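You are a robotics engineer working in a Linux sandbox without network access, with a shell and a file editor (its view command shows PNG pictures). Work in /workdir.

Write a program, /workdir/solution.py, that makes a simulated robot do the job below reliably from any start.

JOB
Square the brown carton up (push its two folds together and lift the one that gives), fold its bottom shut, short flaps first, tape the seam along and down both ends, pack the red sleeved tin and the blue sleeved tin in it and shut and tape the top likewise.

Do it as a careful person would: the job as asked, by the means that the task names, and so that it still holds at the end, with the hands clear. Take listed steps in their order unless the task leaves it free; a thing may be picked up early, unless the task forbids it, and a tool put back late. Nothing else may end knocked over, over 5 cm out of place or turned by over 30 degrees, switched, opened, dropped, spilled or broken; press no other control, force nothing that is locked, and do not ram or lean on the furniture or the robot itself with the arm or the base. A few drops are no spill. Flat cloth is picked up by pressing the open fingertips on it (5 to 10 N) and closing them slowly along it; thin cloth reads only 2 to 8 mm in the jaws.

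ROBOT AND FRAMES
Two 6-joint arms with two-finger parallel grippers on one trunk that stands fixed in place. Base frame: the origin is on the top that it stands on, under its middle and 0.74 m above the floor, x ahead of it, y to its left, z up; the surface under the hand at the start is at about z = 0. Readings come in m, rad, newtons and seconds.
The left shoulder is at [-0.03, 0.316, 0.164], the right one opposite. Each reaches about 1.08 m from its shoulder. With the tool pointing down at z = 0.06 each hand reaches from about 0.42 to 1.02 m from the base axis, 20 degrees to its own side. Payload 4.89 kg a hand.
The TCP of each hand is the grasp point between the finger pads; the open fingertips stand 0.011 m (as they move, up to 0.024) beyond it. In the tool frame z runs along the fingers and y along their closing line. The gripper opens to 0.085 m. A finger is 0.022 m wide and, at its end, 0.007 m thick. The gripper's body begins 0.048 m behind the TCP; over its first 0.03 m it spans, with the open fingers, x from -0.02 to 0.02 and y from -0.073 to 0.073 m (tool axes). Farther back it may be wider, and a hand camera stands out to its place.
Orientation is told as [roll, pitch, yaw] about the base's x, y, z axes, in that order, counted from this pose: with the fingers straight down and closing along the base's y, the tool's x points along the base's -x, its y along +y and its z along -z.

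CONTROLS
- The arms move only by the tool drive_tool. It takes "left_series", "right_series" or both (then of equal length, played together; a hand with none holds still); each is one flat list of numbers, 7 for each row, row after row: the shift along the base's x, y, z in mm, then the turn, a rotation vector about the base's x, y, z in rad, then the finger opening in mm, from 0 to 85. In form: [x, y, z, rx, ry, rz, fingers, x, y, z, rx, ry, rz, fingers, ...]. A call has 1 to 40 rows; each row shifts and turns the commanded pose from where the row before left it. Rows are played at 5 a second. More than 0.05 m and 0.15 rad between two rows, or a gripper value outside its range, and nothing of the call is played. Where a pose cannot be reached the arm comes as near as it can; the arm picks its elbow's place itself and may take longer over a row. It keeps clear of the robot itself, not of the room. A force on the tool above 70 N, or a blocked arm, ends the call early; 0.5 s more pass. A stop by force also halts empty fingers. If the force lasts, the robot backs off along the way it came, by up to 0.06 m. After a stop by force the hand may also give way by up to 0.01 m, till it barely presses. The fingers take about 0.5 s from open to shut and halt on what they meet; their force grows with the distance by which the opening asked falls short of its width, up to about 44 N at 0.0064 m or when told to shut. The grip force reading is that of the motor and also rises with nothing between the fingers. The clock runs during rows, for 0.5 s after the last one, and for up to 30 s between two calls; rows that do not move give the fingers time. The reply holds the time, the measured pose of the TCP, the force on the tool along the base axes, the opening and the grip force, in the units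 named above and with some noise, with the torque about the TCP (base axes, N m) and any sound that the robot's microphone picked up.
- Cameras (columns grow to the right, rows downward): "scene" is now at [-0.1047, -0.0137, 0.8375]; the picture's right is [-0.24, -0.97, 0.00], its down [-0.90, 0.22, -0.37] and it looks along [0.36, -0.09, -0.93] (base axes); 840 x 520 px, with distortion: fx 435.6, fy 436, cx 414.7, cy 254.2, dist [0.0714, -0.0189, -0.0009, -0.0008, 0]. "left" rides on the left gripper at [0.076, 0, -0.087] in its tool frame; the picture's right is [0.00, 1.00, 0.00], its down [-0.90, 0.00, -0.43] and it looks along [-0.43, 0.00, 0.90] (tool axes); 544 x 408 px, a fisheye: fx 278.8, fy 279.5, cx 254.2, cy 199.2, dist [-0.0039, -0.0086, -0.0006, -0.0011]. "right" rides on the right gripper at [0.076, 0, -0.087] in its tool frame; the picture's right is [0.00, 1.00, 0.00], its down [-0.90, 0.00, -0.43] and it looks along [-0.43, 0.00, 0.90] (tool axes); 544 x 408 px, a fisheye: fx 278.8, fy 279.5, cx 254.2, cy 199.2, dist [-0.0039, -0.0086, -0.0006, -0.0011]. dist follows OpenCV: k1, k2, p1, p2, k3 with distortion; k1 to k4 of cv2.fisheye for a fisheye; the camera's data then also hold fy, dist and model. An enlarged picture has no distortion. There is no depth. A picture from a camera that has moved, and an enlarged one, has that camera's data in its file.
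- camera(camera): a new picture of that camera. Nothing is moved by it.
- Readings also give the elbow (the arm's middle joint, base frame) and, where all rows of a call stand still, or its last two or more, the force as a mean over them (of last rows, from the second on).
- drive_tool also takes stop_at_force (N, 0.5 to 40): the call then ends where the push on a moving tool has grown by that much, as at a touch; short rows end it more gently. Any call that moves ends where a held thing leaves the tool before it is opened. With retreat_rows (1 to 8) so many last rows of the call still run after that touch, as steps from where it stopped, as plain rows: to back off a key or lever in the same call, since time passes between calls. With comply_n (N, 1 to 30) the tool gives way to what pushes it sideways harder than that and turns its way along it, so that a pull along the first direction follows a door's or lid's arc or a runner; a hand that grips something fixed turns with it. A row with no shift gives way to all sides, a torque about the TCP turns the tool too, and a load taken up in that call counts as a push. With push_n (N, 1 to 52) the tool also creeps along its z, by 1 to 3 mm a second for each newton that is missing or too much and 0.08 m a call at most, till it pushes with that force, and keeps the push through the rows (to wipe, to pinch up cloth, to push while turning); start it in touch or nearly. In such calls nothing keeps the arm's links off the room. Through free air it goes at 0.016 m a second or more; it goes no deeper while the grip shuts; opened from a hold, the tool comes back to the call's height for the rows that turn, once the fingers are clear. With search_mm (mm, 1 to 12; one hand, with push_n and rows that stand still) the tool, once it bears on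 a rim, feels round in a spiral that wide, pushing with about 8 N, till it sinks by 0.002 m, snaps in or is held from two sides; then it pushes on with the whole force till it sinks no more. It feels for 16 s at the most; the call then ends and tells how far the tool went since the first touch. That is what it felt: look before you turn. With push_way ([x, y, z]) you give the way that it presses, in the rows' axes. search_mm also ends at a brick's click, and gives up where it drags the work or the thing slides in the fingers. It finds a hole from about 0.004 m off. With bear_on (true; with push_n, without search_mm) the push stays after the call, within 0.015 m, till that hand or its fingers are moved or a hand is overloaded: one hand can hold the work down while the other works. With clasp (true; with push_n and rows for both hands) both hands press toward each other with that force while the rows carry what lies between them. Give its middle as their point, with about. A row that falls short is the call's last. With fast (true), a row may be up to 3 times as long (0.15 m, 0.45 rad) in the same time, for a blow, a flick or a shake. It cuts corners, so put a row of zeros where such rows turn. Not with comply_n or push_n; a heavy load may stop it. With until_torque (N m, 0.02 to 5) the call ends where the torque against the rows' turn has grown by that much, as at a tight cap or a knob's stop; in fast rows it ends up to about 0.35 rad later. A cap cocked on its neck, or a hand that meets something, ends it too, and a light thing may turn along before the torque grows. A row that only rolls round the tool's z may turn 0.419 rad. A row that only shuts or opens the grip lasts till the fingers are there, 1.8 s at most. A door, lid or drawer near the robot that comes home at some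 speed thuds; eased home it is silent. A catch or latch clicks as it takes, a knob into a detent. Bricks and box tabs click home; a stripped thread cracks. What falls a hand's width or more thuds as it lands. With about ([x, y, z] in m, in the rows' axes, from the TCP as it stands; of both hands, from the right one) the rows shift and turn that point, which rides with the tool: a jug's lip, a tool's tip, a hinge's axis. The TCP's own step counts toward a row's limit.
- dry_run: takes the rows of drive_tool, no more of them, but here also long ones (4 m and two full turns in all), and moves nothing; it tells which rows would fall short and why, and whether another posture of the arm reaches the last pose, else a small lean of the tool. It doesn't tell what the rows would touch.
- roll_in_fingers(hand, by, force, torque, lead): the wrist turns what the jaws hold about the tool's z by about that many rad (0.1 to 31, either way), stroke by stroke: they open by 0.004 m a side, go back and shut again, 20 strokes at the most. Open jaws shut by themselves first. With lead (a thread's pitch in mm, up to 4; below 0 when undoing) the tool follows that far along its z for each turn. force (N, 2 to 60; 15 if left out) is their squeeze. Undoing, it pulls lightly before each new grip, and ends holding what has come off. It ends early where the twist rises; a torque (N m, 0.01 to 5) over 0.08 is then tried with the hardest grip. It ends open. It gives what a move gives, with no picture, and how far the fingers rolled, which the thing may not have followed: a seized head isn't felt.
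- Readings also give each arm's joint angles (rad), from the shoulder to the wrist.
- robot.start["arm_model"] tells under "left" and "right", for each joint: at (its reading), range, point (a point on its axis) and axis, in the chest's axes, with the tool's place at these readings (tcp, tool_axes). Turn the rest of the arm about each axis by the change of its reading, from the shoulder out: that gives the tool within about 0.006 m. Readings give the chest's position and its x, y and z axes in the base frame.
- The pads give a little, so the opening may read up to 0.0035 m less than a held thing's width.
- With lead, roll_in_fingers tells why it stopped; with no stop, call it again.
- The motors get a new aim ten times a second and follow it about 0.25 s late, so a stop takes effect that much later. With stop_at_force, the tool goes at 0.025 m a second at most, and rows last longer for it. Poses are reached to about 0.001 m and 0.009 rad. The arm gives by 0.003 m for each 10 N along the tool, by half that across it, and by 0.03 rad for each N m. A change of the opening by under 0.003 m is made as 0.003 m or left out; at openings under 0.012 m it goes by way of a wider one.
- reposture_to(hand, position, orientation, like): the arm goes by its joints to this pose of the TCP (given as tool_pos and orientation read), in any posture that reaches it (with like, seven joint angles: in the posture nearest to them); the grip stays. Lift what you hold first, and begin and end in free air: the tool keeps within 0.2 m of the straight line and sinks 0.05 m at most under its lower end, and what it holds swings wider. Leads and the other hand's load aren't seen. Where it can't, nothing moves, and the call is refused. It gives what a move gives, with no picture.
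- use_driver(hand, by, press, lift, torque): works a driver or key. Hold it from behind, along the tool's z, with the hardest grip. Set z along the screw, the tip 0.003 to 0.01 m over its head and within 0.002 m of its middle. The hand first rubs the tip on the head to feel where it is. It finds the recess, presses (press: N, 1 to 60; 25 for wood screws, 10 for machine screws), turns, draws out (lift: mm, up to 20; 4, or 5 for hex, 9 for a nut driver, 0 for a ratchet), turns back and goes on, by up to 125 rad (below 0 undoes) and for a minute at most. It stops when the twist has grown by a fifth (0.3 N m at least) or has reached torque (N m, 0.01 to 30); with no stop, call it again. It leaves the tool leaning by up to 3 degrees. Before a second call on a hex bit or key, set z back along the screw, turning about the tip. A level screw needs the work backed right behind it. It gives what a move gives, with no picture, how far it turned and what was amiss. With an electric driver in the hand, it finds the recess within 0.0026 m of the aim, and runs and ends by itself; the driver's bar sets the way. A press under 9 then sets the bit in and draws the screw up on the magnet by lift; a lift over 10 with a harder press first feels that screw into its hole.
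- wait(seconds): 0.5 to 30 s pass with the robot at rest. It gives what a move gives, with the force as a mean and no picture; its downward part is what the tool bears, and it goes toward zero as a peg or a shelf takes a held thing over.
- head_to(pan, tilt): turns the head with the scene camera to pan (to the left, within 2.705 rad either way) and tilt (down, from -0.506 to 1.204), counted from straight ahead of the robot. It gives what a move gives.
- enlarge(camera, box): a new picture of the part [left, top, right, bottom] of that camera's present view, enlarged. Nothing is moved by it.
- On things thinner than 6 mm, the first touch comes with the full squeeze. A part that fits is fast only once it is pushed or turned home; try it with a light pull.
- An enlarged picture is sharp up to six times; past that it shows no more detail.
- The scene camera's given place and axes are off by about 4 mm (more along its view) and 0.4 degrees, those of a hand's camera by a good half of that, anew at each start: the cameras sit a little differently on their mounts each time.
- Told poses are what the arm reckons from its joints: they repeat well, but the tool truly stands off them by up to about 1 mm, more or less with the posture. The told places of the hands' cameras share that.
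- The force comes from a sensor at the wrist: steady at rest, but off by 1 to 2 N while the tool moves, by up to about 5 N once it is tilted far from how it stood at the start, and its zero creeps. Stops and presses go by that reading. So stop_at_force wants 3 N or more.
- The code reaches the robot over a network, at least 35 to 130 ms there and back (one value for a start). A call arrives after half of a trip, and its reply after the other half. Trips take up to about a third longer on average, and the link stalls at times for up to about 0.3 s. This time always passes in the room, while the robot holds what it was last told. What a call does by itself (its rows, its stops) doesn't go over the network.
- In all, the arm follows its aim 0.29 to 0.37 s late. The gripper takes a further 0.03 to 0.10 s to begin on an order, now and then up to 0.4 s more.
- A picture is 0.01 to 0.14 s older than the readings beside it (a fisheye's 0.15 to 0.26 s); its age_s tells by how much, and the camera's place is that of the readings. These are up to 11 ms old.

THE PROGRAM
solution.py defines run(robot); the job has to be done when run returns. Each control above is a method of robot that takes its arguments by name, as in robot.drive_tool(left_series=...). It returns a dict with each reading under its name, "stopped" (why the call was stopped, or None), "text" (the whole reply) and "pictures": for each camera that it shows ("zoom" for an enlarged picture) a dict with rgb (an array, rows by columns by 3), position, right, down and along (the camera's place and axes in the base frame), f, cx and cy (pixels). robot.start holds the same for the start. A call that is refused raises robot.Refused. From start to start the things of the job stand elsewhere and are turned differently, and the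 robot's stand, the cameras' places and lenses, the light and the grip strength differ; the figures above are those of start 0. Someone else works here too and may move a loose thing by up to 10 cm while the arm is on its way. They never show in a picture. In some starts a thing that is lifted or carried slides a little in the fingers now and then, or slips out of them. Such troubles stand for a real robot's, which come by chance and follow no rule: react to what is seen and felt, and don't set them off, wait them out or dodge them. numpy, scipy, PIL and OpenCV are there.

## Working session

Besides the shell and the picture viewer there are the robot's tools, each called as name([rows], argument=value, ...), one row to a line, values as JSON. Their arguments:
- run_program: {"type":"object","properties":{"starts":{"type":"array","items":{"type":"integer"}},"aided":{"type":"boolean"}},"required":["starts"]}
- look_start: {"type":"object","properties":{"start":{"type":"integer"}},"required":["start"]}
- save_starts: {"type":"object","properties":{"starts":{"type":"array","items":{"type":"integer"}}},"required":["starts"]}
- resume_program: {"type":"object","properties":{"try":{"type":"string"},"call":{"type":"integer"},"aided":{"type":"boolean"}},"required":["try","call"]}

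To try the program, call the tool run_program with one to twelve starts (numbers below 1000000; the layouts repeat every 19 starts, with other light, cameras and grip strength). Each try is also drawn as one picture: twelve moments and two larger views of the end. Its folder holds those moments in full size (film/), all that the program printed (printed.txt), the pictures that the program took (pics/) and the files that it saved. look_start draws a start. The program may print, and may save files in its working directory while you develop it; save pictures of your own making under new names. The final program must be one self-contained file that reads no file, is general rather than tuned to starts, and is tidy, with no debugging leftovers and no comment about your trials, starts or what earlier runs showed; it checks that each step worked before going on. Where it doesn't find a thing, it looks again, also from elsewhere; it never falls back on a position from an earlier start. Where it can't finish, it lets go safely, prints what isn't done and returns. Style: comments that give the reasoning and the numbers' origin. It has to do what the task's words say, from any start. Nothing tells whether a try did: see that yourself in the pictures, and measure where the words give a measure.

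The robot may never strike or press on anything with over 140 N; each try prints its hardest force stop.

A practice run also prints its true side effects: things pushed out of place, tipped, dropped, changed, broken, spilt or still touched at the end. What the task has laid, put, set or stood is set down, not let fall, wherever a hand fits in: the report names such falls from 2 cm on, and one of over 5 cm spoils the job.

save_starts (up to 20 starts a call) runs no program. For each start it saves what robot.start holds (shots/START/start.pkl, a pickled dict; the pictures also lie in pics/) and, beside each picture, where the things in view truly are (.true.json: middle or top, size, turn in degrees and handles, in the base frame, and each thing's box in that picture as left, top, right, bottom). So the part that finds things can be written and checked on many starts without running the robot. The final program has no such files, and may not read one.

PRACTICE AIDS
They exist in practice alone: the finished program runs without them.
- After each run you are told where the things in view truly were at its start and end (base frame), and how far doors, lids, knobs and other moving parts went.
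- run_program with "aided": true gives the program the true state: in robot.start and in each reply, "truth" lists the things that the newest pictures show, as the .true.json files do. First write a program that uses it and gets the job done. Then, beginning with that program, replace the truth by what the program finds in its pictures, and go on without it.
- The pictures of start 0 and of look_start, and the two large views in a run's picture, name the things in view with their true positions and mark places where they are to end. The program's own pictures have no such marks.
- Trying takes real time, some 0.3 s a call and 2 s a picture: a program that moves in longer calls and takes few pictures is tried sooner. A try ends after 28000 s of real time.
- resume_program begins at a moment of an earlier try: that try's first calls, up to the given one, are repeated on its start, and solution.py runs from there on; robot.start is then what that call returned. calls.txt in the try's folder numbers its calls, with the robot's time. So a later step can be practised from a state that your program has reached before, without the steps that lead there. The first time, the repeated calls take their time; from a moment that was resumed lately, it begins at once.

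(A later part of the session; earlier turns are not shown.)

run_program(starts=[39,61,44,45,46,47], aided=true)

```text
start 39: the program ran to its end; ended at 1125 s after 456 calls; force stops 0; side effects: none; picture: runs/071_start39/film.png
truly, at the start (base frame, m): brown carton middle [0.305, 0.1, 0.002], turned -83.0 degrees; red sleeved tin middle [0.218, 0.287, 0.021], turned -137.0 degrees; brown carton inside top [0.261, 0.094, 0.079], turned -83.0 degrees; blue sleeved tin middle [0.439, 0.297, 0.021], turned -126.0 degrees; flat strap middle [0.418, 0.75, 0.015], turned -90.0 degrees; flat strap middle [0.466, 0.75, 0.015], turned -90.0 degrees; leaflet middle [0.578, -0.007, 0.133], turned -95.0 degrees; brown carton back top flap middle [0.411, -0.038, 0.011], turned to 0.0 degrees (shut 90.0, open 0.0); brown carton left top flap middle [0.386, 0.135, 0.008], turned to 0.0 degrees (shut 90.0, open 0.0); brown carton front top flap middle [0.393, 0.111, 0.002], turned to 0.0 degrees (shut 90.0, open 0.0); brown carton back wall middle [0.323, -0.049, 0.011], turned to 178.0 degrees (shut 90.0, open 0.0); brown carton left wall middle [0.302, 0.125, 0.008], turned to 2.0 degrees (shut 90.0, open 0.0); leaflet middle [0.597, 0.75, 0.133], turned -90.0 degrees; tack pin middle [0.281, 0.495, 0.025], turned -90.0 degrees; tack pin middle [0.324, 0.495, 0.025], turned -90.0 degrees; tack pin middle [0.238, 0.495, 0.025], turned -90.0 degrees
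truly, at the end (base frame, m): brown carton middle [0.237, 0.053, 0.052], turned 44.0 degrees
truly, parts that move: brown carton back top flap turns from 90 (shut) to 0 (open) degrees: 0 at the start, 0 to 90.3 on the way, 90.3 at the end; brown carton left top flap turns from 90 (shut) to 0 (open) degrees: 0 at the start, 0 to 115 on the way, 90 at the end; brown carton front top flap turns from 90 (shut) to 0 (open) degrees: 0 at the start, -1.1 to 90.3 on the way, 90.3 at the end; brown carton back wall turns from 90 (shut) to 0 (open) degrees: 178 at the start, 45 to 178 on the way, 90.7 at the end; brown carton left wall turns from 90 (shut) to 0 (open) degrees: 2 at the start, 2 to 135 on the way, 89.3 at the end; brown carton back bottom flap turns from 90 (shut) to 0 (open) degrees: 0 at the start, 0 to 90.3 on the way, 90 at the end; brown carton left bottom flap turns from 90 (shut) to 0 (open) degrees: 0 at the start, 0 to 116.7 on the way, 89.7 at the end; brown carton front bottom flap turns from 90 (shut) to 0 (open) degrees: 0 at the start, 0 to 90.3 on the way, 90 at the end
Letting go and looking again: the box is not where it was.
Letting go and looking again: a move was stopped (stopped in row 5 (left hand): the held thing left the tool; the commanded pose is now the measured one).
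Letting go and looking again: a move was stopped (stopped in row 9 (left hand): the force on the tool changed by as much as was asked; the commanded pose now lies on the row's line, as far along as the tool got).
done
steps 11@351 12@382 13@443 real 998

start 61: the program ran to its end; ended at 509 s after 210 calls; force stops 0; side effects: order tape gun is still touched; picture: runs/071_start61/film.png
truly, at the start (base frame, m): brown carton middle [0.212, -0.233, 0.002], turned -58.0 degrees; red sleeved tin middle [0.155, -0.039, 0.021], turned 139.0 degrees; brown carton inside top [0.174, -0.257, 0.079], turned -58.0 degrees; blue sleeved tin middle [0.411, -0.003, 0.021], turned -76.0 degrees; leaflet middle [0.572, -0.31, 0.133], turned -89.0 degrees; round pie tin middle [0.615, 0.005, 0.023], turned -90.0 degrees; end handle middle [0.425, 0.107, 0.009], turned -90.0 degrees; brown carton left top flap middle [0.271, -0.167, 0.008], turned to 0.0 degrees (shut 90.0, open 0.0); brown carton front top flap middle [0.287, -0.187, 0.002], turned to 0.0 degrees (shut 90.0, open 0.0); thumb nut middle [0.324, 0.095, 0.018], turned -90.0 degrees; red tape gun middle [0.258, -0.601, 0.029], turned 30.0 degrees; brown carton back top flap middle [0.366, -0.314, 0.011], turned to 0.0 degrees (shut 90.0, open 0.0); thumb nut middle [0.281, 0.095, 0.018], turned -90.0 degrees; brown carton back wall middle [0.29, -0.361, 0.011], turned to 178.0 degrees (shut 90.0, open 0.0); tack pin middle [0.324, 0.15, 0.025], turned -90.0 degrees; round pie tin middle [0.62, 0.13, 0.023], turned -90.0 degrees
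truly, at the end (base frame, m): brown carton middle [0.285, -0.017, 0.127], turned -136.0 degrees; red sleeved tin middle [-0.017, 0.136, 0.021], turned -135.0 degrees; brown carton inside top [0.338, -0.072, 0.171], turned -136.0 degrees; blue sleeved tin middle [0.101, 0.112, 0.021], turned 0.0 degrees; red tape gun middle [0.484, 0.065, 0.269], turned -137.0 degrees; brown carton left bottom flap middle [0.383, -0.028, 0.173], turned to 90.0 degrees (shut 90.0, open 0.0); brown carton left wall middle [0.411, -0.002, 0.127], turned to 89.3 degrees (shut 90.0, open 0.0); brown carton front bottom flap middle [0.312, -0.044, 0.177], turned to 90.3 degrees (shut 90.0, open 0.0); brown carton back bottom flap middle [0.364, -0.101, 0.177], turned to 90.3 degrees (shut 90.0, open 0.0); round pie tin middle [0.62, 0.13, 0.023], turned -90.0 degrees; end handle middle [0.425, 0.107, 0.009], turned -90.0 degrees; brown carton back wall middle [0.39, -0.129, 0.127], turned to 90.7 degrees (shut 90.0, open 0.0); round pie tin middle [0.615, 0.005, 0.023], turned -90.0 degrees; end handle middle [0.425, 0.182, 0.009], turned -90.0 degrees; tack pin middle [0.324, 0.15, 0.025], turned -90.0 degrees; brown carton right bottom flap middle [0.292, -0.117, 0.173], turned to 90.0 degrees (shut 90.0, open 0.0)
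truly, parts that move: brown carton left top flap turns from 90 (shut) to 0 (open) degrees: 0 at the start, 0 to 0 on the way, 0 at the end; brown carton front top flap turns from 90 (shut) to 0 (open) degrees: 0 at the start, 0 to 0.8 on the way, 0.7 at the end; brown carton back top flap turns from 90 (shut) to 0 (open) degrees: 0 at the start, 0 to 2.3 on the way, 1.4 at the end; brown carton back wall turns from 90 (shut) to 0 (open) degrees: 178 at the start, 45.2 to 178 on the way, 90.7 at the end; brown carton left wall turns from 90 (shut) to 0 (open) degrees: 2 at the start, 2 to 134.8 on the way, 89.3 at the end; brown carton left bottom flap turns from 90 (shut) to 0 (open) degrees: 0 at the start, 0 to 116.3 on the way, 90 at the end; brown carton front bottom flap turns from 90 (shut) to 0 (open) degrees: 0 at the start, -0.2 to 90.3 on the way, 90.3 at the end; brown carton back bottom flap turns from 90 (shut) to 0 (open) degrees: 0 at the start, 0 to 90.3 on the way, 90.3 at the end
Letting go and looking again: the left arm's goal is not free.
Letting go and looking again: the left arm's goal is not free.
Letting go and looking again: the left arm's goal is not free.
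Letting go and looking again: the left arm's goal is not free.
Letting go and looking again: the left arm's goal is not free.
Letting go and looking again: the left arm's goal is not free.
GAVE UP in 6 tape the bottom : the mishaps do not end [('accomplish', 2281), ('attempt', 2292)]
steps 4@76 5@110 6@141 real 496

start 44: the program ran to its end; ended at 745 s after 296 calls; force stops 0; side effects: end handle was pushed out of place; picture: runs/071_start44/film.png
truly, at the start (base frame, m): brown carton middle [0.086, -0.244, 0.002], turned -7.0 degrees; red sleeved tin middle [0.2, -0.065, 0.021], turned 18.0 degrees; brown carton inside top [0.081, -0.289, 0.079], turned -7.0 degrees; blue sleeved tin middle [0.432, -0.045, 0.021], turned 35.0 degrees; round pie tin middle [0.565, -0.045, 0.023], turned -90.0 degrees; round pie tin middle [0.57, 0.08, 0.023], turned -90.0 degrees; red tape gun middle [0.193, -0.611, 0.029], turned 26.0 degrees; end handle middle [0.375, 0.057, 0.009], turned -90.0 degrees; leaflet middle [0.54, -0.413, 0.133], turned -88.0 degrees; round pie tin middle [0.57, -0.75, 0.023], turned -90.0 degrees; end handle middle [0.375, 0.132, 0.009], turned -90.0 degrees; brown carton right top flap middle [0.27, -0.18, 0.004], turned to -0.0 degrees (shut 90.0, open 0.0); thumb nut middle [0.274, 0.045, 0.018], turned -90.0 degrees; brown carton back top flap middle [0.245, -0.173, 0.011], turned to 0.0 degrees (shut 90.0, open 0.0); tack pin middle [0.274, 0.1, 0.025], turned -90.0 degrees; brown carton right wall middle [0.26, -0.264, 0.004], turned to 2.0 degrees (shut 90.0, open 0.0)
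truly, at the end (base frame, m): brown carton middle [0.29, 0.004, 0.127], turned -121.0 degrees; red sleeved tin middle [0.054, 0.135, 0.021], turned 44.0 degrees; brown carton inside top [0.355, -0.035, 0.171], turned -121.0 degrees; blue sleeved tin middle [0.494, 0.03, 0.021], turned 8.0 degrees; brown carton right bottom flap middle [0.301, -0.124, 0.211], turned to 0.6 degrees (shut 90.0, open 0.0); brown carton back bottom flap middle [0.418, -0.08, 0.215], turned to 0.9 degrees (shut 90.0, open 0.0)
truly, parts that move: brown carton right top flap turns from 90 (shut) to 0 (open) degrees: -0 at the start, -0 to -0 on the way, 0 at the end; brown carton back top flap turns from 90 (shut) to 0 (open) degrees: 0 at the start, -0.8 to 1.3 on the way, 0.8 at the end; brown carton right wall turns from 90 (shut) to 0 (open) degrees: 2 at the start, 2 to 93.3 on the way, 87.7 at the end; brown carton front top flap turns from 90 (shut) to 0 (open) degrees: 0 at the start, 0 to 0.8 on the way, 0.8 at the end; brown carton left top flap turns from 90 (shut) to 0 (open) degrees: 0 at the start, 0 to 0.2 on the way, 0.2 at the end; brown carton back wall turns from 90 (shut) to 0 (open) degrees: 178 at the start, 45 to 178 on the way, 92.3 at the end; brown carton back bottom flap turns from 90 (shut) to 0 (open) degrees: 0 at the start, 0 to 3.8 on the way, 0.9 at the end; brown carton left wall turns from 90 (shut) to 0 (open) degrees: 2 at the start, 2 to 135 on the way, 87.7 at the end
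Letting go and looking again: a move was stopped (stopped in row 8 (right hand): the force on the tool changed by as much as was asked; the commanded pose now lies on the row's line, as far along as the tool got).
Letting go and looking again: a move was stopped (stopped in row 8 (right hand): the force on the tool changed by as much as was asked; the commanded pose now lies on the row's line, as far along as the tool got).
Letting go and looking again: a move was stopped (stopped in row 8 (right hand): the force on the tool changed by as much as was asked; the commanded pose now lies on the row's line, as far along as the tool got).
Letting go and looking again: a move was stopped (stopped in row 8 (left hand): the force on the tool changed by as much as was asked; the commanded pose now lies on the row's line, as far along as the tool got).
GAVE UP in 4 fold the bottom's short flaps : it did not work in 6 tries [('accomplish', 2279)]
steps 2@6 3@64 4@77 real 706

start 45: the program ran to its end; ended at 696 s after 284 calls; force stops 0; side effects: order tape gun is still touched; picture: runs/071_start45/film.png
truly, at the start (base frame, m): brown carton middle [0.333, -0.222, 0.002], turned -128.0 degrees; red sleeved tin middle [0.107, -0.09, 0.021], turned -79.0 degrees; brown carton inside top [0.298, -0.195, 0.079], turned -128.0 degrees; blue sleeved tin middle [0.416, -0.023, 0.021], turned -165.0 degrees; leaflet middle [0.586, -0.37, 0.133], turned -91.0 degrees; round pie tin middle [0.615, 0.005, 0.023], turned -90.0 degrees; round pie tin middle [0.62, 0.13, 0.023], turned -90.0 degrees; brown carton back top flap middle [0.312, -0.395, 0.011], turned to 0.0 degrees (shut 90.0, open 0.0); end handle middle [0.425, 0.107, 0.009], turned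 -90.0 degrees; red tape gun middle [0.236, -0.634, 0.029], turned 24.0 degrees; round pie tin middle [0.62, -0.7, 0.023], turned -90.0 degrees; brown carton front top flap middle [0.404, -0.276, 0.002], turned to 0.0 degrees (shut 90.0, open 0.0); thumb nut middle [0.324, 0.095, 0.018], turned -90.0 degrees; end handle middle [0.425, 0.182, 0.009], turned -90.0 degrees; brown carton left top flap middle [0.416, -0.254, 0.008], turned to 0.0 degrees (shut 90.0, open 0.0); tack pin middle [0.324, 0.15, 0.025], turned -90.0 degrees
truly, at the end (base frame, m): brown carton middle [0.283, -0.018, 0.127], turned -137.0 degrees; red sleeved tin middle [0.102, -0.103, 0.021], turned -46.0 degrees; brown carton inside top [0.335, -0.074, 0.171], turned -137.0 degrees; blue sleeved tin middle [0.525, 0.015, 0.021], turned -180.0 degrees; red tape gun middle [0.482, 0.065, 0.271], turned -135.0 degrees; brown carton left bottom flap middle [0.381, -0.031, 0.173], turned to 90.0 degrees (shut 90.0, open 0.0); brown carton left wall middle [0.41, -0.005, 0.127], turned to 89.6 degrees (shut 90.0, open 0.0); brown carton front bottom flap middle [0.309, -0.046, 0.177], turned to 90.3 degrees (shut 90.0, open 0.0); brown carton back bottom flap middle [0.361, -0.103, 0.177], turned to 90.3 degrees (shut 90.0, open 0.0); round pie tin middle [0.62, 0.13, 0.023], turned -90.0 degrees; end handle middle [0.425, 0.107, 0.009], turned -90.0 degrees; brown carton back wall middle [0.387, -0.131, 0.127], turned to 90.4 degrees (shut 90.0, open 0.0); end handle middle [0.425, 0.182, 0.009], turned -90.0 degrees; round pie tin middle [0.624, 0.004, 0.023], turned -90.0 degrees; tack pin middle [0.324, 0.15, 0.025], turned -90.0 degrees; thumb nut middle [0.324, 0.095, 0.018], turned -90.0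 degrees
truly, parts that move: brown carton back top flap turns from 90 (shut) to 0 (open) degrees: 0 at the start, 0 to 1.7 on the way, 1.1 at the end; brown carton front top flap turns from 90 (shut) to 0 (open) degrees: 0 at the start, -0.1 to 0.9 on the way, 0.3 at the end; brown carton left top flap turns from 90 (shut) to 0 (open) degrees: 0 at the start, 0 to 0.1 on the way, 0.1 at the end; brown carton left bottom flap turns from 90 (shut) to 0 (open) degrees: 0 at the start, 0 to 117.4 on the way, 90 at the end; brown carton left wall turns from 90 (shut) to 0 (open) degrees: 2 at the start, 2 to 132.1 on the way, 89.6 at the end; brown carton front bottom flap turns from 90 (shut) to 0 (open) degrees: 0 at the start, -0.2 to 90.3 on the way, 90.3 at the end; brown carton back bottom flap turns from 90 (shut) to 0 (open) degrees: 0 at the start, 0 to 90.3 on the way, 90.3 at the end; brown carton back wall turns from 90 (shut) to 0 (open) degrees: 178 at the start, 47.9 to 178 on the way, 90.4 at the end
Letting go and looking again: the red tin is not where it was.
Letting go and looking again: the red tin is not where it was.
Letting go and looking again: the red tin is not where it was.
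Letting go and looking again: the red tin is not where it was.
Letting go and looking again: the red tin is not where it was.
Letting go and looking again: the red tin is not where it was.
Letting go and looking again: the left arm's goal is not free.
Letting go and looking again: the left arm's goal is not free.
Letting go and looking again: the left arm's goal is not free.
Letting go and looking again: the left arm's goal is not free.
Letting go and looking again: the left arm's goal is not free.
Letting go and looking again: the left arm's goal is not free.
GAVE UP in 6 tape the bottom : the mishaps do not end [('accomplish', 2281), ('attempt', 2292)]
steps 4@152 5@187 6@217 real 686

start 46: the program ran to its end; ended at 533 s after 209 calls; force stops 0; side effects: order tape gun is still touched; picture: runs/071_start46/film.png
truly, at the start (base frame, m): brown carton middle [0.235, -0.269, 0.002], turned -87.0 degrees; red sleeved tin middle [0.125, -0.041, 0.021], turned -175.0 degrees; brown carton inside top [0.19, -0.271, 0.079], turned -87.0 degrees; blue sleeved tin middle [0.311, -0.03, 0.021], turned 39.0 degrees; round pie tin middle [0.615, 0.005, 0.023], turned -90.0 degrees; end handle middle [0.425, 0.107, 0.009], turned -90.0 degrees; thumb nut middle [0.324, 0.095, 0.018], turned -90.0 degrees; tack pin middle [0.324, 0.15, 0.025], turned -90.0 degrees; round pie tin middle [0.62, 0.13, 0.023], turned -90.0 degrees; thumb nut middle [0.281, 0.095, 0.018], turned -90.0 degrees; red tape gun middle [0.234, -0.621, 0.029], turned 30.0 degrees; end handle middle [0.425, 0.182, 0.009], turned -90.0 degrees; tack pin middle [0.281, 0.15, 0.025], turned -90.0 degrees; brown carton left top flap middle [0.319, -0.239, 0.008], turned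 to 0.0 degrees (shut 90.0, open 0.0); tack pin middle [0.324, 0.195, 0.025], turned -90.0 degrees; thumb nut middle [0.238, 0.095, 0.018], turned -90.0 degrees
truly, at the end (base frame, m): brown carton middle [0.285, -0.018, 0.127], turned -136.0 degrees; red sleeved tin middle [0.088, 0.11, 0.021], turned -89.0 degrees; brown carton inside top [0.338, -0.074, 0.171], turned -136.0 degrees; blue sleeved tin middle [0.525, 0.016, 0.021], turned 0.0 degrees; red tape gun middle [0.479, 0.071, 0.269], turned -134.0 degrees; brown carton left bottom flap middle [0.383, -0.03, 0.173], turned to 90.0 degrees (shut 90.0, open 0.0); brown carton left wall middle [0.411, -0.004, 0.127], turned to 89.2 degrees (shut 90.0, open 0.0); brown carton front bottom flap middle [0.311, -0.046, 0.177], turned to 90.3 degrees (shut 90.0, open 0.0); brown carton back bottom flap middle [0.364, -0.103, 0.177], turned to 90.2 degrees (shut 90.0, open 0.0); round pie tin middle [0.62, 0.13, 0.023], turned -90.0 degrees; end handle middle [0.425, 0.107, 0.009], turned -90.0 degrees; end handle middle [0.425, 0.182, 0.009], turned -90.0 degrees; brown carton back wall middle [0.39, -0.13, 0.127], turned to 90.8 degrees (shut 90.0, open 0.0); round pie tin middle [0.624, 0.004, 0.023], turned -90.0 degrees; tack pin middle [0.324, 0.15, 0.025], turned -90.0 degrees; thumb nut middle [0.324, 0.095, 0.018], turned -90.0 degrees
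truly, parts that move: brown carton left top flap turns from 90 (shut) to 0 (open) degrees: 0 at the start, 0 to 0 on the way, 0 at the end; brown carton left wall turns from 90 (shut) to 0 (open) degrees: 2 at the start, 2 to 135 on the way, 89.2 at the end; brown carton left bottom flap turns from 90 (shut) to 0 (open) degrees: 0 at the start, 0 to 116 on the way, 90 at the end; brown carton front bottom flap turns from 90 (shut) to 0 (open) degrees: 0 at the start, -0.4 to 90.3 on the way, 90.3 at the end; brown carton front top flap turns from 90 (shut) to 0 (open) degrees: 0 at the start, 0 to 1.4 on the way, 1.3 at the end; brown carton back wall turns from 90 (shut) to 0 (open) degrees: 178 at the start, 45 to 178 on the way, 90.8 at the end; brown carton right wall turns from 90 (shut) to 0 (open) degrees: 2 at the start, 2 to 135 on the way, 89.2 at the end; brown carton back bottom flap turns from 90 (shut) to 0 (open) degrees: 0 at the start, 0 to 90.3 on the way, 90.2 at the end
Letting go and looking again: the left arm's goal is not free.
Letting go and looking again: the left arm's goal is not free.
Letting go and looking again: the left arm's goal is not free.
Letting go and looking again: the left arm's goal is not free.
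Letting go and looking again: the left arm's goal is not free.
Letting go and looking again: the left arm's goal is not free.
GAVE UP in 6 tape the bottom : the mishaps do not end [('accomplish', 2281), ('attempt', 2292)]
steps 4@76 5@110 6@140 real 536

start 47: the program ran to its end; ended at 1026 s after 391 calls; force stops 0; side effects: none; picture: runs/071_start47/film.png
truly, at the start (base frame, m): brown carton middle [0.322, -0.069, 0.002], turned -99.0 degrees; red sleeved tin middle [0.17, 0.149, 0.021], turned -48.0 degrees; brown carton inside top [0.278, -0.062, 0.079], turned -99.0 degrees; blue sleeved tin middle [0.371, 0.124, 0.021], turned -124.0 degrees; round pie tin middle [0.62, 0.33, 0.023], turned -90.0 degrees; leaflet middle [0.587, -0.079, 0.133], turned -91.0 degrees; round pie tin middle [0.615, 0.205, 0.023], turned -90.0 degrees; brown carton back top flap middle [0.387, -0.231, 0.011], turned to 0.0 degrees (shut 90.0, open 0.0); end handle middle [0.425, 0.382, 0.009], turned -90.0 degrees; end handle middle [0.425, 0.307, 0.009], turned -90.0 degrees; brown carton front top flap middle [0.41, -0.082, 0.002], turned to 0.0 degrees (shut 90.0, open 0.0); brown carton left top flap middle [0.41, -0.057, 0.008], turned to 0.0 degrees (shut 90.0, open 0.0); red tape gun middle [0.371, -0.438, 0.029], turned 11.0 degrees; brown carton back wall middle [0.3, -0.217, 0.011], turned to 178.0 degrees (shut 90.0, open 0.0); leaflet middle [0.597, 0.65, 0.133], turned -90.0 degrees; brown carton left wall middle [0.326, -0.044, 0.008], turned to 2.0 degrees (shut 90.0, open 0.0)
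truly, at the end (base frame, m): brown carton middle [0.242, 0.05, 0.052], turned 42.0 degrees
truly, parts that move: brown carton back top flap turns from 90 (shut) to 0 (open) degrees: 0 at the start, 0 to 90.3 on the way, 90.3 at the end; brown carton front top flap turns from 90 (shut) to 0 (open) degrees: 0 at the start, 0 to 90.3 on the way, 90.3 at the end; brown carton left top flap turns from 90 (shut) to 0 (open) degrees: 0 at the start, 0 to 114.6 on the way, 90 at the end; brown carton back wall turns from 90 (shut) to 0 (open) degrees: 178 at the start, 45.1 to 178 on the way, 90.1 at the end; brown carton left wall turns from 90 (shut) to 0 (open) degrees: 2 at the start, 2 to 134.9 on the way, 89.9 at the end; brown carton left bottom flap turns from 90 (shut) to 0 (open) degrees: 0 at the start, 0 to 117.6 on the way, 89.7 at the end; brown carton front bottom flap turns from 90 (shut) to 0 (open) degrees: 0 at the start, -0.2 to 90.3 on the way, 90 at the end; brown carton back bottom flap turns from 90 (shut) to 0 (open) degrees: 0 at the start, 0 to 90.3 on the way, 90 at the end
done
steps 11@277 12@309 13@378 real 957
```

```bash
cd /workdir; grep -B7 -m1 'TROUBLE' runs/071_start61/log.txt | cut -c1-200;  grep 'sites' runs/071_start*/log.txt; awk '/^STEP 6/,0' runs/071_start61/log.txt | grep -m3 -E 'find gun|rooms|again'
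```

```text
188 tape:2209 t=486 |l p[499,84,288] F[3.4,1.8,-2.8] M[0.85,-0.62,0.03] w22.1
189 tape:2209 t=487 |l p[496,79,292] F[3.5,1.9,-3.8] M[0.81,-0.57,-0.06] w22.1
190 tape:2209 t=488 |l p[492,75,296] F[3.8,3.3,-1.9] M[0.87,-0.53,-0.07] w22.1 H:snap
191 tape:2212 t=490 |l p[515,97,293] F[-0.4,-1.3,-3.2] M[0.45,-0.16,0.09] w22.1
192 tape:2213 t=491 |r p[283,-129,242] F[1.0,-1.8,-0.2] M[0.19,0.06,0.09] w65.6 STOP stopped in row 3 (right hand): the held thing left the tool; the commanded pose is now the
193 tape:2213 t=492 |r p[283,-130,270] F[0.9,-1.8,-1.1] M[0.26,0.0,0.1] w65.6
194 travel:582/fold_back:608 t=495 |r p[290,-385,502] F[1.0,0.5,1.6] M[0.03,0.2,-0.19] w65.6
  !!TROUBLE ("the left arm's goal is not free",) tape:2215 put:1891 travel:584 way_to:568
runs/071_start39/log.txt:  sites W (290 -4 45.0) T (290 -4 45.0) 1 S (303 140 -100.0) (289 61 -100.0) gun (380 -380 -120.0)
runs/071_start44/log.txt:  sites W (305 -116 55.0) T (306 -120 25.0) 1 S (297 -132 -86.0) (297 -132 -86.0) gun (320 -460 -135.0)
runs/071_start45/log.txt:  sites W (335 -74 45.0) T (330 -80 25.0) 1 S (330 -100 -90.0) (330 -100 -90.0) gun (240 -320 180.0)
runs/071_start46/log.txt:  sites W (335 -74 45.0) T (330 -80 25.0) 1 S (330 -100 -90.0) (330 -100 -90.0) gun (240 -320 180.0)
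runs/071_start47/log.txt:  sites W (290 -4 45.0) T (290 -4 45.0) 1 S (303 -20 -83.0) (303 -20 -83.0) gun (180 -220 150.0)
runs/071_start61/log.txt:  sites W (335 -74 45.0) T (306 -80 5.0) 1 S (330 -100 -90.0) (330 -100 -90.0) gun (240 -320 180.0)
  rooms [15]
  rooms [23]
  rooms [33]
```

```bash
cd /workdir; cat >> dev/see.py <<'EOF'
def job_at(r,step,call=None):
    """a Job in the state logged before a step; with call, the arms as after that call"""
    import io
    r=sorted(glob.glob('/workdir/runs/%s*'%r))[-1]
    class U(pickle.Unpickler):
        def find_class(s,m,n): return getattr(S,n) if not m.startswith(('numpy','builtins')) else super().find_class(m,n)
    k,n,(d,blocks,clutter,mount,pan,last,ov,arms)=U(open(r+'/state%02d.pkl'%step,'rb')).load()
    if call:
        g=open(r+'/replies.pkl','rb')
        while True:
            k,name,rep=pickle.load(g)
            if k>call: break
            if 'left_tool_pos' in rep: last=rep
    rob=type('R',(),{'start':last,'Refused':KeyError})(); j=S.Job(rob); j.__dict__.update(d); j.cell.blocks,j.cell.clutter=blocks,clutter
    j.box=j.box and box_of(j.box); j.shapes=[box_of(b) for b in j.shapes]; j.rolling_site=j.rolling_site and box_of(j.rolling_site)
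    return j
NAMES='base shoulder upper elbow fore w1 w2 w3 links fingers camera block'.split()
def why(cell,arm,tool,opening=0.085,load=S.NO_LOAD,other=None):
    q=arm.solve(tool)[0]; balls,own=arm.body(q,opening,load); part=[NAMES[k] for k in S.BALL_PART]+['load']*len(load); o={'own':round(own*1000)}
    for n in ['clutter',*cell.blocks]:
        r=np.hypot(S.map_value(cell.clutter,balls[:,:3]),np.maximum(balls[:,2]-S.CLUTTER_HEIGHT,0))-balls[:,3] if n=='clutter' else np.min([S.block_distance(balls[:,:3],*b) for b in cell.blocks[n]] or [1+0*balls[:,3]],0)-balls[:,3]
        r[:S.BALL_COUNTS[0]]=1
        if r.min()<0.03: o[n]=(part[r.argmin()],round(r.min()*1000))
    ob=cell.other(arm).balls() if other is None else other
    D=S.norm(balls[:,None,:3]-ob[None,:,:3])-balls[:,None,3]-ob[None,:,3]; i,k=np.unravel_index(D.argmin(),D.shape); o['arms']=(part[i],NAMES[S.BALL_PART[k]],round(D.min()*1000),round(float(S.room_between(balls[None],ob)[0])*1000))
    return o
EOF
cat > /tmp/w1.py <<'EOF'
import sys; sys.path.insert(0,'/workdir/dev')
from see import *
j=job_at('071_start61',6,194); p=j.places['gun']; print(mm(p)); j.forget('gun')
for h in(0,0.02,0.05,0.08): print(h,why(j.cell,j.left,S.raised(p@S.TAPING_GRIP,h),0.022,S.load_of('gun',S.TAPING_GRIP)))
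print(S.FOLDED_BACK)
EOF
python /tmp/w1.py; sed -n 1,19p src/b_arm.py; grep -A28 "^def find_path" src/a_geo.py
```

```text
(237 -321 -179.3)
0 {'own': 119, 'box': ('links', 24), 'arms': ('load', 'shoulder', 55, 35)}
0.02 {'own': 120, 'box': ('links', 24), 'arms': ('load', 'shoulder', 37, 17)}
0.05 {'own': 121, 'box': ('links', 24), 'arms': ('load', 'shoulder', 12, -9)}
0.08 {'own': 123, 'box': ('links', 24), 'arms': ('load', 'shoulder', -10, -30)}
[ 0.1 -0.8  1.9  1.6  2.1  0. ]
# ------------------------------------------------------------------------------------------- arms

SHUT, OPEN = 0.0, 0.085
NO_LOAD = np.zeros((0, 4))
TOOL_DOWN = np.diag([-1.0, 1.0, -1.0])   # the tool's axes where roll, pitch and yaw read zero

# The right arm's lengths and ranges, as in the robot's arm_model; the left one is its mirror image.
SHOULDER = np.array([0.06, -0.42, 0.164])
UPPER_ARM, FOREARM, SIDE_STEP, WRIST, HAND = 0.425, 0.392, 0.134, 0.1, 0.242
JOINT_LOW = np.array([-2.967, -1.658, 0.035, -1.152, 0.25, -3.054])   # 5th: off the wrist's singularity
JOINT_HIGH = np.array([2.967, 1.955, 2.862, 4.765, 2.89, 3.054])
FOLDED_BACK = np.array([0.1, -0.8, 1.9, 1.6, 2.1, 0.0])   # out of the scene camera's view of the table

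# An arm as capsules: base, shoulder, upper arm, elbow, forearm, three wrist parts, the gripper's
# links, its fingertips, the camera and the block opposite it. Against the room each is a row of balls.
RADII = np.array([0.06, 0.06, 0.05, 0.055, 0.038, 0.04, 0.04, 0.04, 0.024, 0.012, 0.02, 0.026])
LINKS, FINGERS = 8, 9
BALL_COUNTS = [2, 2, 8, 3, 9, 4, 4, 4, 5, 4, 2, 1]
BALL_PART = np.repeat(np.arange(len(RADII)), BALL_COUNTS)
def find_path(clearance, start, goal, spread, margin):
    """Corners of a path between two points of a configuration space, by two random trees.

    clearance maps points to the room left there. The path keeps `margin`, except near its ends,
    which may be tighter; `spread` is the scale of each coordinate.
    """
    ends = clearance(np.array([start, goal]))

    def length(step):
        return norm(step / spread)

    def is_free(a, b):
        points = np.linspace(a, b, int(length(b - a) / 0.05) + 2)
        ramp = np.minimum(ends[0] + 0.02 * length(points - start), ends[1] + 0.02 * length(points - goal))
        return (clearance(points) > np.minimum(margin, ramp - 0.002)).all()

    def nearest(tree, point):
        return tree[length(np.array([branch[-1] for branch in tree]) - point).argmin()]

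    if is_free(start, goal):
        return [start, goal]
    chance = np.random.default_rng(0)
    trees = [[start]], [[goal]]
    for count in range(3000):
        grown, other = trees[count % 2], trees[1 - count % 2]
        point = start + (goal - start) * chance.random() + chance.normal(0, spread)
        branch = nearest(grown, point)
        point = branch[-1] + (point - branch[-1]) * min(1, 0.7 / length(point - branch[-1]))
        if not is_free(branch[-1], point):
```

```bash
cd /workdir; python - <<'EOF'
exec(open('/tmp/ed1.py').read())
f='e_job.py'
sub(f,'''    def parking(self, name, spots, grips, reserved):''','''    def handling(self, arm, name, spots, grip):
        """For each spot, an arm's room to take a loose thing from there, or to set it down."""
        moves = [Move(reaching(spot, grip)) for spot in spots]
        lifted = self.cell.rate(arm, [Move(move.poses[2:]) for move in moves], JAWS[name], load_of(name, grip), name)
        return np.minimum(self.cell.rate(arm, moves, JAWS[name], work=name), lifted)

    def parking(self, name, spots, grips, reserved):''')
sub(f,'''        moves = [Move(reaching(spot, grip)) for spot in spots[order] for grip in grips]
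        handy = self.cell.rate(self.left, moves, JAWS[name], work=name).reshape(-1, len(grips)).max(1)
''','''        handy = np.max([self.handling(self.left, name, spots[order], grip) for grip in grips], 0)
''')
sub(f,'''            room = np.minimum(self.plan.floor_room(spots, BALLS[name]), cell.rate(arm, [Move(reaching(spot, grip)) for spot in spots], arm.width))
            self.put(arm, spots[np.argmax(room > 0.004)])''','''            room = np.minimum(self.plan.floor_room(spots, BALLS[name]), self.plan.handling(arm, name, spots, grip))
            self.put(arm, spots[np.minimum(room, 0.004).argmax()])''')
EOF
(dev/kall.sh 4 7 > /tmp/k.txt 2>&1 &) ; awk '/^STEP 3/,0' runs/071_start44/log.txt | grep -vE 'rooms|camera|open:|find_box|fold_back|travel|withdraw' | cut -c1-210 | head -48
```

```text
STEP 3 stand it bottom up real 216
68 roll:2062/clasp:2069 t=203 |l p[259,11,86] F[0.5,0.2,-0.3] M[-0.02,-0.03,-0.1] w60.2 |r p[313,-271,88] F[0.1,1.5,3.3] M[-0.3,-0.28,0.24] w0.0
69 roll:2062/clasp:2074 t=206 |l p[262,-8,86] F[-0.8,2.8,-1.0] M[-0.08,-0.19,0.01] w60.5 |r p[310,-252,88] F[-0.2,-2.2,2.9] M[-0.24,-0.29,0.15] w0.0
70 roll:2062/clasp:2085 t=207 |l p[261,-8,85] F[-1.5,3.0,-1.1] M[0.02,-0.23,-0.04] w60.5
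71 roll:2062/clasp:2089 t=211 |l p[300,-1,167] F[-1.0,4.3,1.8] M[0.18,-0.23,0.04] w60.5 |r p[319,-249,168] F[0.1,-2.8,2.2] M[-0.32,-0.25,0.18] w0.0
72 roll:2062/clasp:2089 t=214 |l p[298,18,132] F[-0.2,0.8,1.4] M[0.12,-0.16,0.14] w60.2 |r p[321,-268,133] F[0.1,1.4,3.1] M[-0.3,-0.23,0.2] w0.0
73 roll:2062/clasp:2089 t=215 |l p[296,39,152] F[-0.3,1.0,0.7] M[0.04,-0.1,0.14] w60.2 |r p[321,-288,154] F[0.3,1.4,2.5] M[-0.26,-0.15,0.22] w0.0
  find blue tin (476 18 1.8) 0.53 true (478 14 88.0)
  again blue tin (483 18 101.4) 0.42 was (482 14 93.5) true (478 14 88.0)
77 box:1258/close_up:1182 t=224 enlarge scene
  BOX (297 -122 -85.3) up-1 [-3, 0, 6, 0] a89 err(-3 4 0.7) bb=4 fb=1 rb=-1 rw=91
STEP 4 fold the bottom's short flaps real 249
80 steer:2005/pinch:2013 t=236 |l p[226,-128,238] F[-0.6,-0.8,1.2] M[0.15,-0.11,0.01] w40.0
81 pinch:2014/grip:524 t=238 |l p[226,-128,238] F[-0.7,-0.8,1.4] M[0.14,-0.12,0.0] w12.2
82 pinch:2015/grip:524 t=240 |l p[226,-128,238] F[-1.1,-0.8,1.4] M[0.14,-0.2,-0.02] w3.5
83 steer:2007 t=243 |l p[248,-75,238] F[-0.4,-0.2,0.8] M[0.01,-0.15,0.05] w3.5
84 steer:2008/grip:524 t=244 |l p[248,-75,238] F[-0.8,-0.1,0.5] M[0.04,-0.11,0.0] w19.8
85 steer:2009 t=246 |l p[253,-79,297] F[-0.5,-0.4,0.2] M[0.08,-0.06,-0.01] w19.8
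  find blue tin (475 30 175.5) 0.48 true (478 14 88.0)
  again blue tin (483 15 95.1) 0.40 was (482 14 93.5) true (478 14 88.0)
88 box:1258/close_up:1182 t=250 enlarge scene
  BOX (313 -118 -119.8) up-1 [0, 0, 6, 0] a89 err(8 1 5.2) bb=4 bw=89 fb=1 rb=-1 rw=91
91 steer:2005/pinch:2013 t=260 |l p[252,-83,238] F[-0.5,-0.6,0.5] M[0.12,-0.07,0.01] w40.0
92 pinch:2014/grip:524 t=262 |l p[252,-83,238] F[-0.6,-0.1,0.6] M[0.06,-0.04,0.01] w12.2
93 pinch:2015/grip:524 t=264 |l p[252,-83,238] F[-0.5,-0.7,0.3] M[0.05,-0.23,0.02] w3.5
94 steer:2007 t=265 |l p[247,-76,238] F[-0.5,0.0,0.7] M[0.06,-0.25,0.08] w3.5
95 steer:2008/grip:524 t=267 |l p[247,-76,238] F[-0.1,-0.1,0.3] M[0.04,-0.03,0.01] w19.8
96 steer:2009 t=268 |l p[252,-79,298] F[-0.8,0.0,0.1] M[0.02,-0.1,0.02] w19.8
  find blue tin (474 31 -5.5) 0.45 true (478 14 88.0)
  again blue tin (483 16 96.3) 0.39 was (482 14 93.5) true (478 14 88.0)
99 box:1258/close_up:1182 t=273 enlarge scene
  BOX (303 -115 -124.2) up-1 [3, -3, 6, 0] a89 err(-3 -1 0.8) bb=4 bw=91 fb=1 rb=-1 rw=89
101 hand_picture:1185/wait:527 t=281 |l p[290,384,502] F[-1.4,-0.6,-0.4] M[0.09,-0.19,-0.1] w19.8 |r p[164,-650,112] F[0.1,0.1,1.1] M[-0.01,0.01,0.01] w50.6
103 move_gun:1921/pick:1865 t=283 |r p[164,-650,82] F[-0.3,0.1,0.4] M[-0.03,-0.04,0.01] w50.6
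104 move_gun:1921/pick:1866 t=285 |r p[163,-650,32] F[-0.2,0.1,0.9] M[-0.01,-0.03,0.01] w50.6
105 pick:1867/grip:524 t=287 |r p[163,-649,32] F[-0.8,1.0,0.7] M[-0.08,-0.05,0.02] w22.1
  !!TROUBLE ('no free way',) fetch_gun:1932 move_gun:1923 sliding:1573 floor_way:1564 find_path:217
106 move_gun:1928/lift:1875 t=304 |r p[164,-650,81] F[0.1,0.6,-3.5] M[-0.27,0.09,-0.02] w22.1
108 put:1892/lower:541 t=313 |r p[336,-416,33] F[0.3,2.5,5.9] M[0.16,0.82,-0.48] w36.5
110 put:1893/leave:1886 t=317 |r p[336,-416,111] F[-0.4,0.6,0.1] M[-0.08,-0.07,-0.01] w49.9
  find gun (300 -431 -175.1) 0.59 true -
  again gun (300 -431 -175.1) 0.59 was (320 -460 -135.0) true -
  find blue tin (474 30 -6.1) 0.45 true (478 14 88.0)
  again blue tin (483 16 95.7) 0.39 was (482 14 93.5) true (478 14 88.0)
113 box:1258/close_up:1182 t=320 enlarge scene
  BOX (303 -115 -124.2) up-1 [3, -3, 6, 0] a89 err(-3 -1 0.8) bb=4 bw=91 fb=1 rb=-1 rw=89
115 hand_picture:1185/wait:527 t=327 |l p[290,384,502] F[-1.3,-0.5,-0.7] M[0.1,-0.2,-0.09] w19.8 |r p[342,-409,112] F[-0.4,0.4,1.0] M[-0.05,-0.07,0.0] w49.9
117 move_gun:1921/pick:1865 t=328 |r p[343,-410,82] F[-0.3,0.3,0.8] M[-0.05,-0.06,0.01] w49.9
```

```bash
cd /workdir; awk '/^118 /,0' runs/071_start44/log.txt | grep -vE 'rooms|camera|open:|find_box|fold_back|travel|withdraw|blue tin|enlarge|hand_picture' | sed 's/; the commanded.*//; s/stopped in row//; s/the force on the tool changed by as much as was asked//' | cut -c1-190 | head -30; python dev/pics.py 071_start44 3 500 113 $(grep -E 'check_in_place' runs/071_start44/log.txt | awk '$1>120{print $1":230,60,620,350"}' | sed -n '1,2p')
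```

```text
118 move_gun:1921/pick:1866 t=331 |r p[343,-410,31] F[-0.1,0.6,1.1] M[-0.08,-0.01,0.01] w49.9
119 pick:1867/grip:524 t=333 |r p[343,-410,31] F[-0.6,0.6,1.1] M[-0.06,0.0,-0.01] w22.1
  !!TROUBLE ('no free way',) fetch_gun:1932 move_gun:1923 sliding:1573 floor_way:1564 find_path:217
120 move_gun:1928/lift:1875 t=345 |r p[343,-409,81] F[0.9,1.0,-4.2] M[0.11,-0.27,-0.2] w22.1
122 put:1892/lower:541 t=350 |r p[338,-416,34] F[0.4,2.3,7.0] M[0.09,0.86,-0.28] w33.6
124 put:1893/leave:1886 t=354 |r p[338,-415,112] F[-0.1,0.5,0.7] M[-0.06,-0.03,0.0] w49.9
  find gun (307 -434 -173.3) 0.59 true -
  again gun (307 -434 -173.3) 0.59 was (320 -460 -135.0) true -
  BOX (303 -116 -124.2) up-1 [3, -3, 6, 0] a89 err(-3 -2 0.8) bb=4 bw=91 fb=1 rb=-1 rw=89
131 move_gun:1921/pick:1865 t=364 |r p[350,-411,82] F[0.3,0.1,1.0] M[-0.01,0.03,0.01] w49.6
132 move_gun:1921/pick:1866 t=367 |r p[350,-411,32] F[-0.3,0.5,1.3] M[-0.07,-0.05,0.01] w49.6
133 pick:1867/grip:524 t=369 |r p[350,-411,31] F[-1.5,0.4,1.0] M[0.04,-0.1,0.03] w22.1
134 fetch_gun:1932/move_gun:1925 t=374 |r p[340,-415,30] F[2.7,3.0,0.8] M[0.02,-0.06,-0.53] w35.8
136 move_gun:1926/leave:1886 t=378 |r p[340,-416,112] F[-0.3,0.0,0.9] M[0.0,-0.04,-0.02] w49.6
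  find gun (306 -434 -173.7) 0.59 true -
  again gun (306 -434 -173.7) 0.59 was (320 -460 -135.0) true -
  BOX (303 -116 -124.1) up-1 [3, -3, 6, 0] a89 err(-3 -2 0.9) bb=4 bw=91 fb=1 rb=-1 rw=89
143 move_gun:1921/pick:1865 t=389 |r p[349,-411,81] F[-0.3,0.5,1.3] M[-0.06,-0.04,0.01] w49.6
144 move_gun:1921/pick:1866 t=391 |r p[348,-411,32] F[0.1,0.0,0.1] M[-0.01,0.01,-0.01] w49.6
145 pick:1867/grip:524 t=393 |r p[348,-411,31] F[-1.4,0.1,0.6] M[0.07,-0.06,-0.02] w22.1
146 fetch_gun:1932/move_gun:1925 t=397 |r p[340,-414,31] F[2.5,4.2,0.4] M[0.09,-0.06,-0.62] w35.5
148 move_gun:1926/leave:1886 t=401 |r p[339,-415,112] F[0.0,0.4,0.6] M[-0.04,-0.01,-0.02] w49.9
  find gun (305 -433 -173.2) 0.59 true -
  again gun (305 -433 -173.2) 0.59 was (320 -460 -135.0) true -
  BOX (303 -116 -124.1) up-1 [3, -3, 6, 0] a89 err(-3 -2 0.9) bb=4 bw=91 fb=1 rb=-1 rw=89
155 move_gun:1921/pick:1865 t=411 |r p[348,-410,82] F[0.3,0.1,0.7] M[-0.01,0.03,0.0] w49.9
156 move_gun:1921/pick:1866 t=414 |r p[348,-410,32] F[0.1,0.4,1.0] M[-0.06,0.01,-0.01] w49.9
157 pick:1867/grip:524 t=416 |r p[348,-410,32] F[-0.5,0.0,1.0] M[0.06,0.0,-0.1] w22.1
158 fetch_gun:1932/move_gun:1925 t=422 |r p[340,-415,31] F[4.3,3.4,0.3] M[0.07,0.12,-0.65] w36.5
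160 move_gun:1926/leave:1886 t=426 |r p[339,-416,112] F[0.3,0.7,0.0] M[-0.1,0.02,-0.02] w49.9
```

View /workdir/v/a.png

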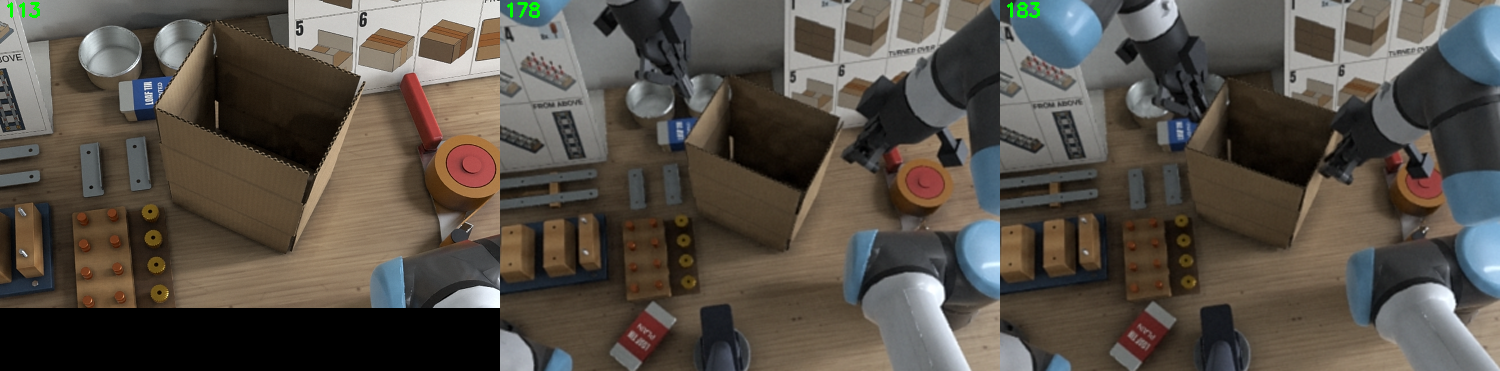

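```bash
cd /workdir; cat /tmp/k.txt; grep -E '^(107|109|121|123) ' runs/071_start44/log.txt | cut -c1-150; python dev/pics.py 071_start44 3 500 130 126:480,170,740,420 f06
```

```text
4  OK sim 831 cpu 27 n19   W[0.34,-0.07,45.0] S[0.32,-0.1,-90.0,-0.1] T[0.31,-0.08,5.0]+1 gun[0.28,-0.32,-165.0,True] 14s   
7  OK sim 821 cpu 25 n19   W[0.34,-0.07,45.0] S[0.33,-0.1,-90.0,-0.1] T[0.33,-0.08,25.0]+1 gun[0.28,-0.34,-165.0,True] 15s   
107 put:1891/travel:587 t=310 |r p[343,-414,84] F[12.5,8.8,0.8] M[0.56,-0.04,-1.82] w40.3
109 open:1880/grip:524 t=316 |r p[336,-416,33] F[0.1,0.2,0.8] M[-0.02,0.0,0.01] w49.9
121 put:1891/travel:587 t=347 |r p[340,-415,83] F[6.6,3.2,1.3] M[0.28,0.24,-0.59] w40.0
123 open:1880/grip:524 t=352 |r p[338,-416,34] F[0.0,0.9,0.3] M[-0.11,-0.06,0.0] w49.6
```

View /workdir/v/a.png

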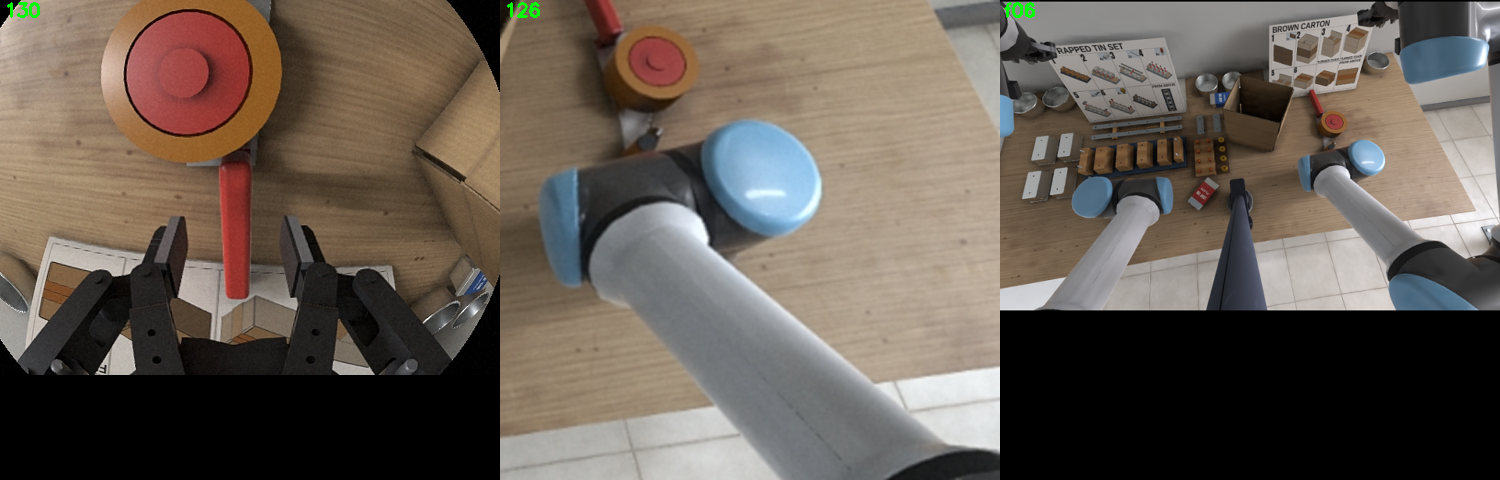

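```bash
cd /workdir; cat > /tmp/b1.py <<'EOF'
import sys; sys.path.insert(0,'/workdir/dev')
from see import *
ims=[]
for r,cs in (('070',(266,394)),('069',(262,)),('071_start45',None)):
  n=0
  for l,D in logged(r):
    if l['cam'] not in('left','right') or cs and l['call'] not in cs: continue
    if not cs and (l['by'][-2]!='loose_thing' or n): continue
    n+=1
    p=picture_of(l,D); rgb=cv2.resize(np.clip(D['rgb']*1.5,0,255).astype('u1'),None,fx=2,fy=2,interpolation=cv2.INTER_CUBIC)
    for c in ([0.06,0.42,0],[0.06,-0.42,0],[0,0,0]):
      for rad,col in((0.06,(0,255,0)),(0.075,(255,255,0)),(0.09,(255,0,0))):
        for a in range(0,360,6):
            u=p.project(np.array([c])+rad*np.array([S.cos(a),S.sin(a),0]))[0]*2+0.5; cv2.circle(rgb,(int(u[0]),int(u[1])),1,col,-1)
    ims.append(rgb)
sheet(ims,2,760)
EOF
python /tmp/b1.py
```

```text
(no output)
```

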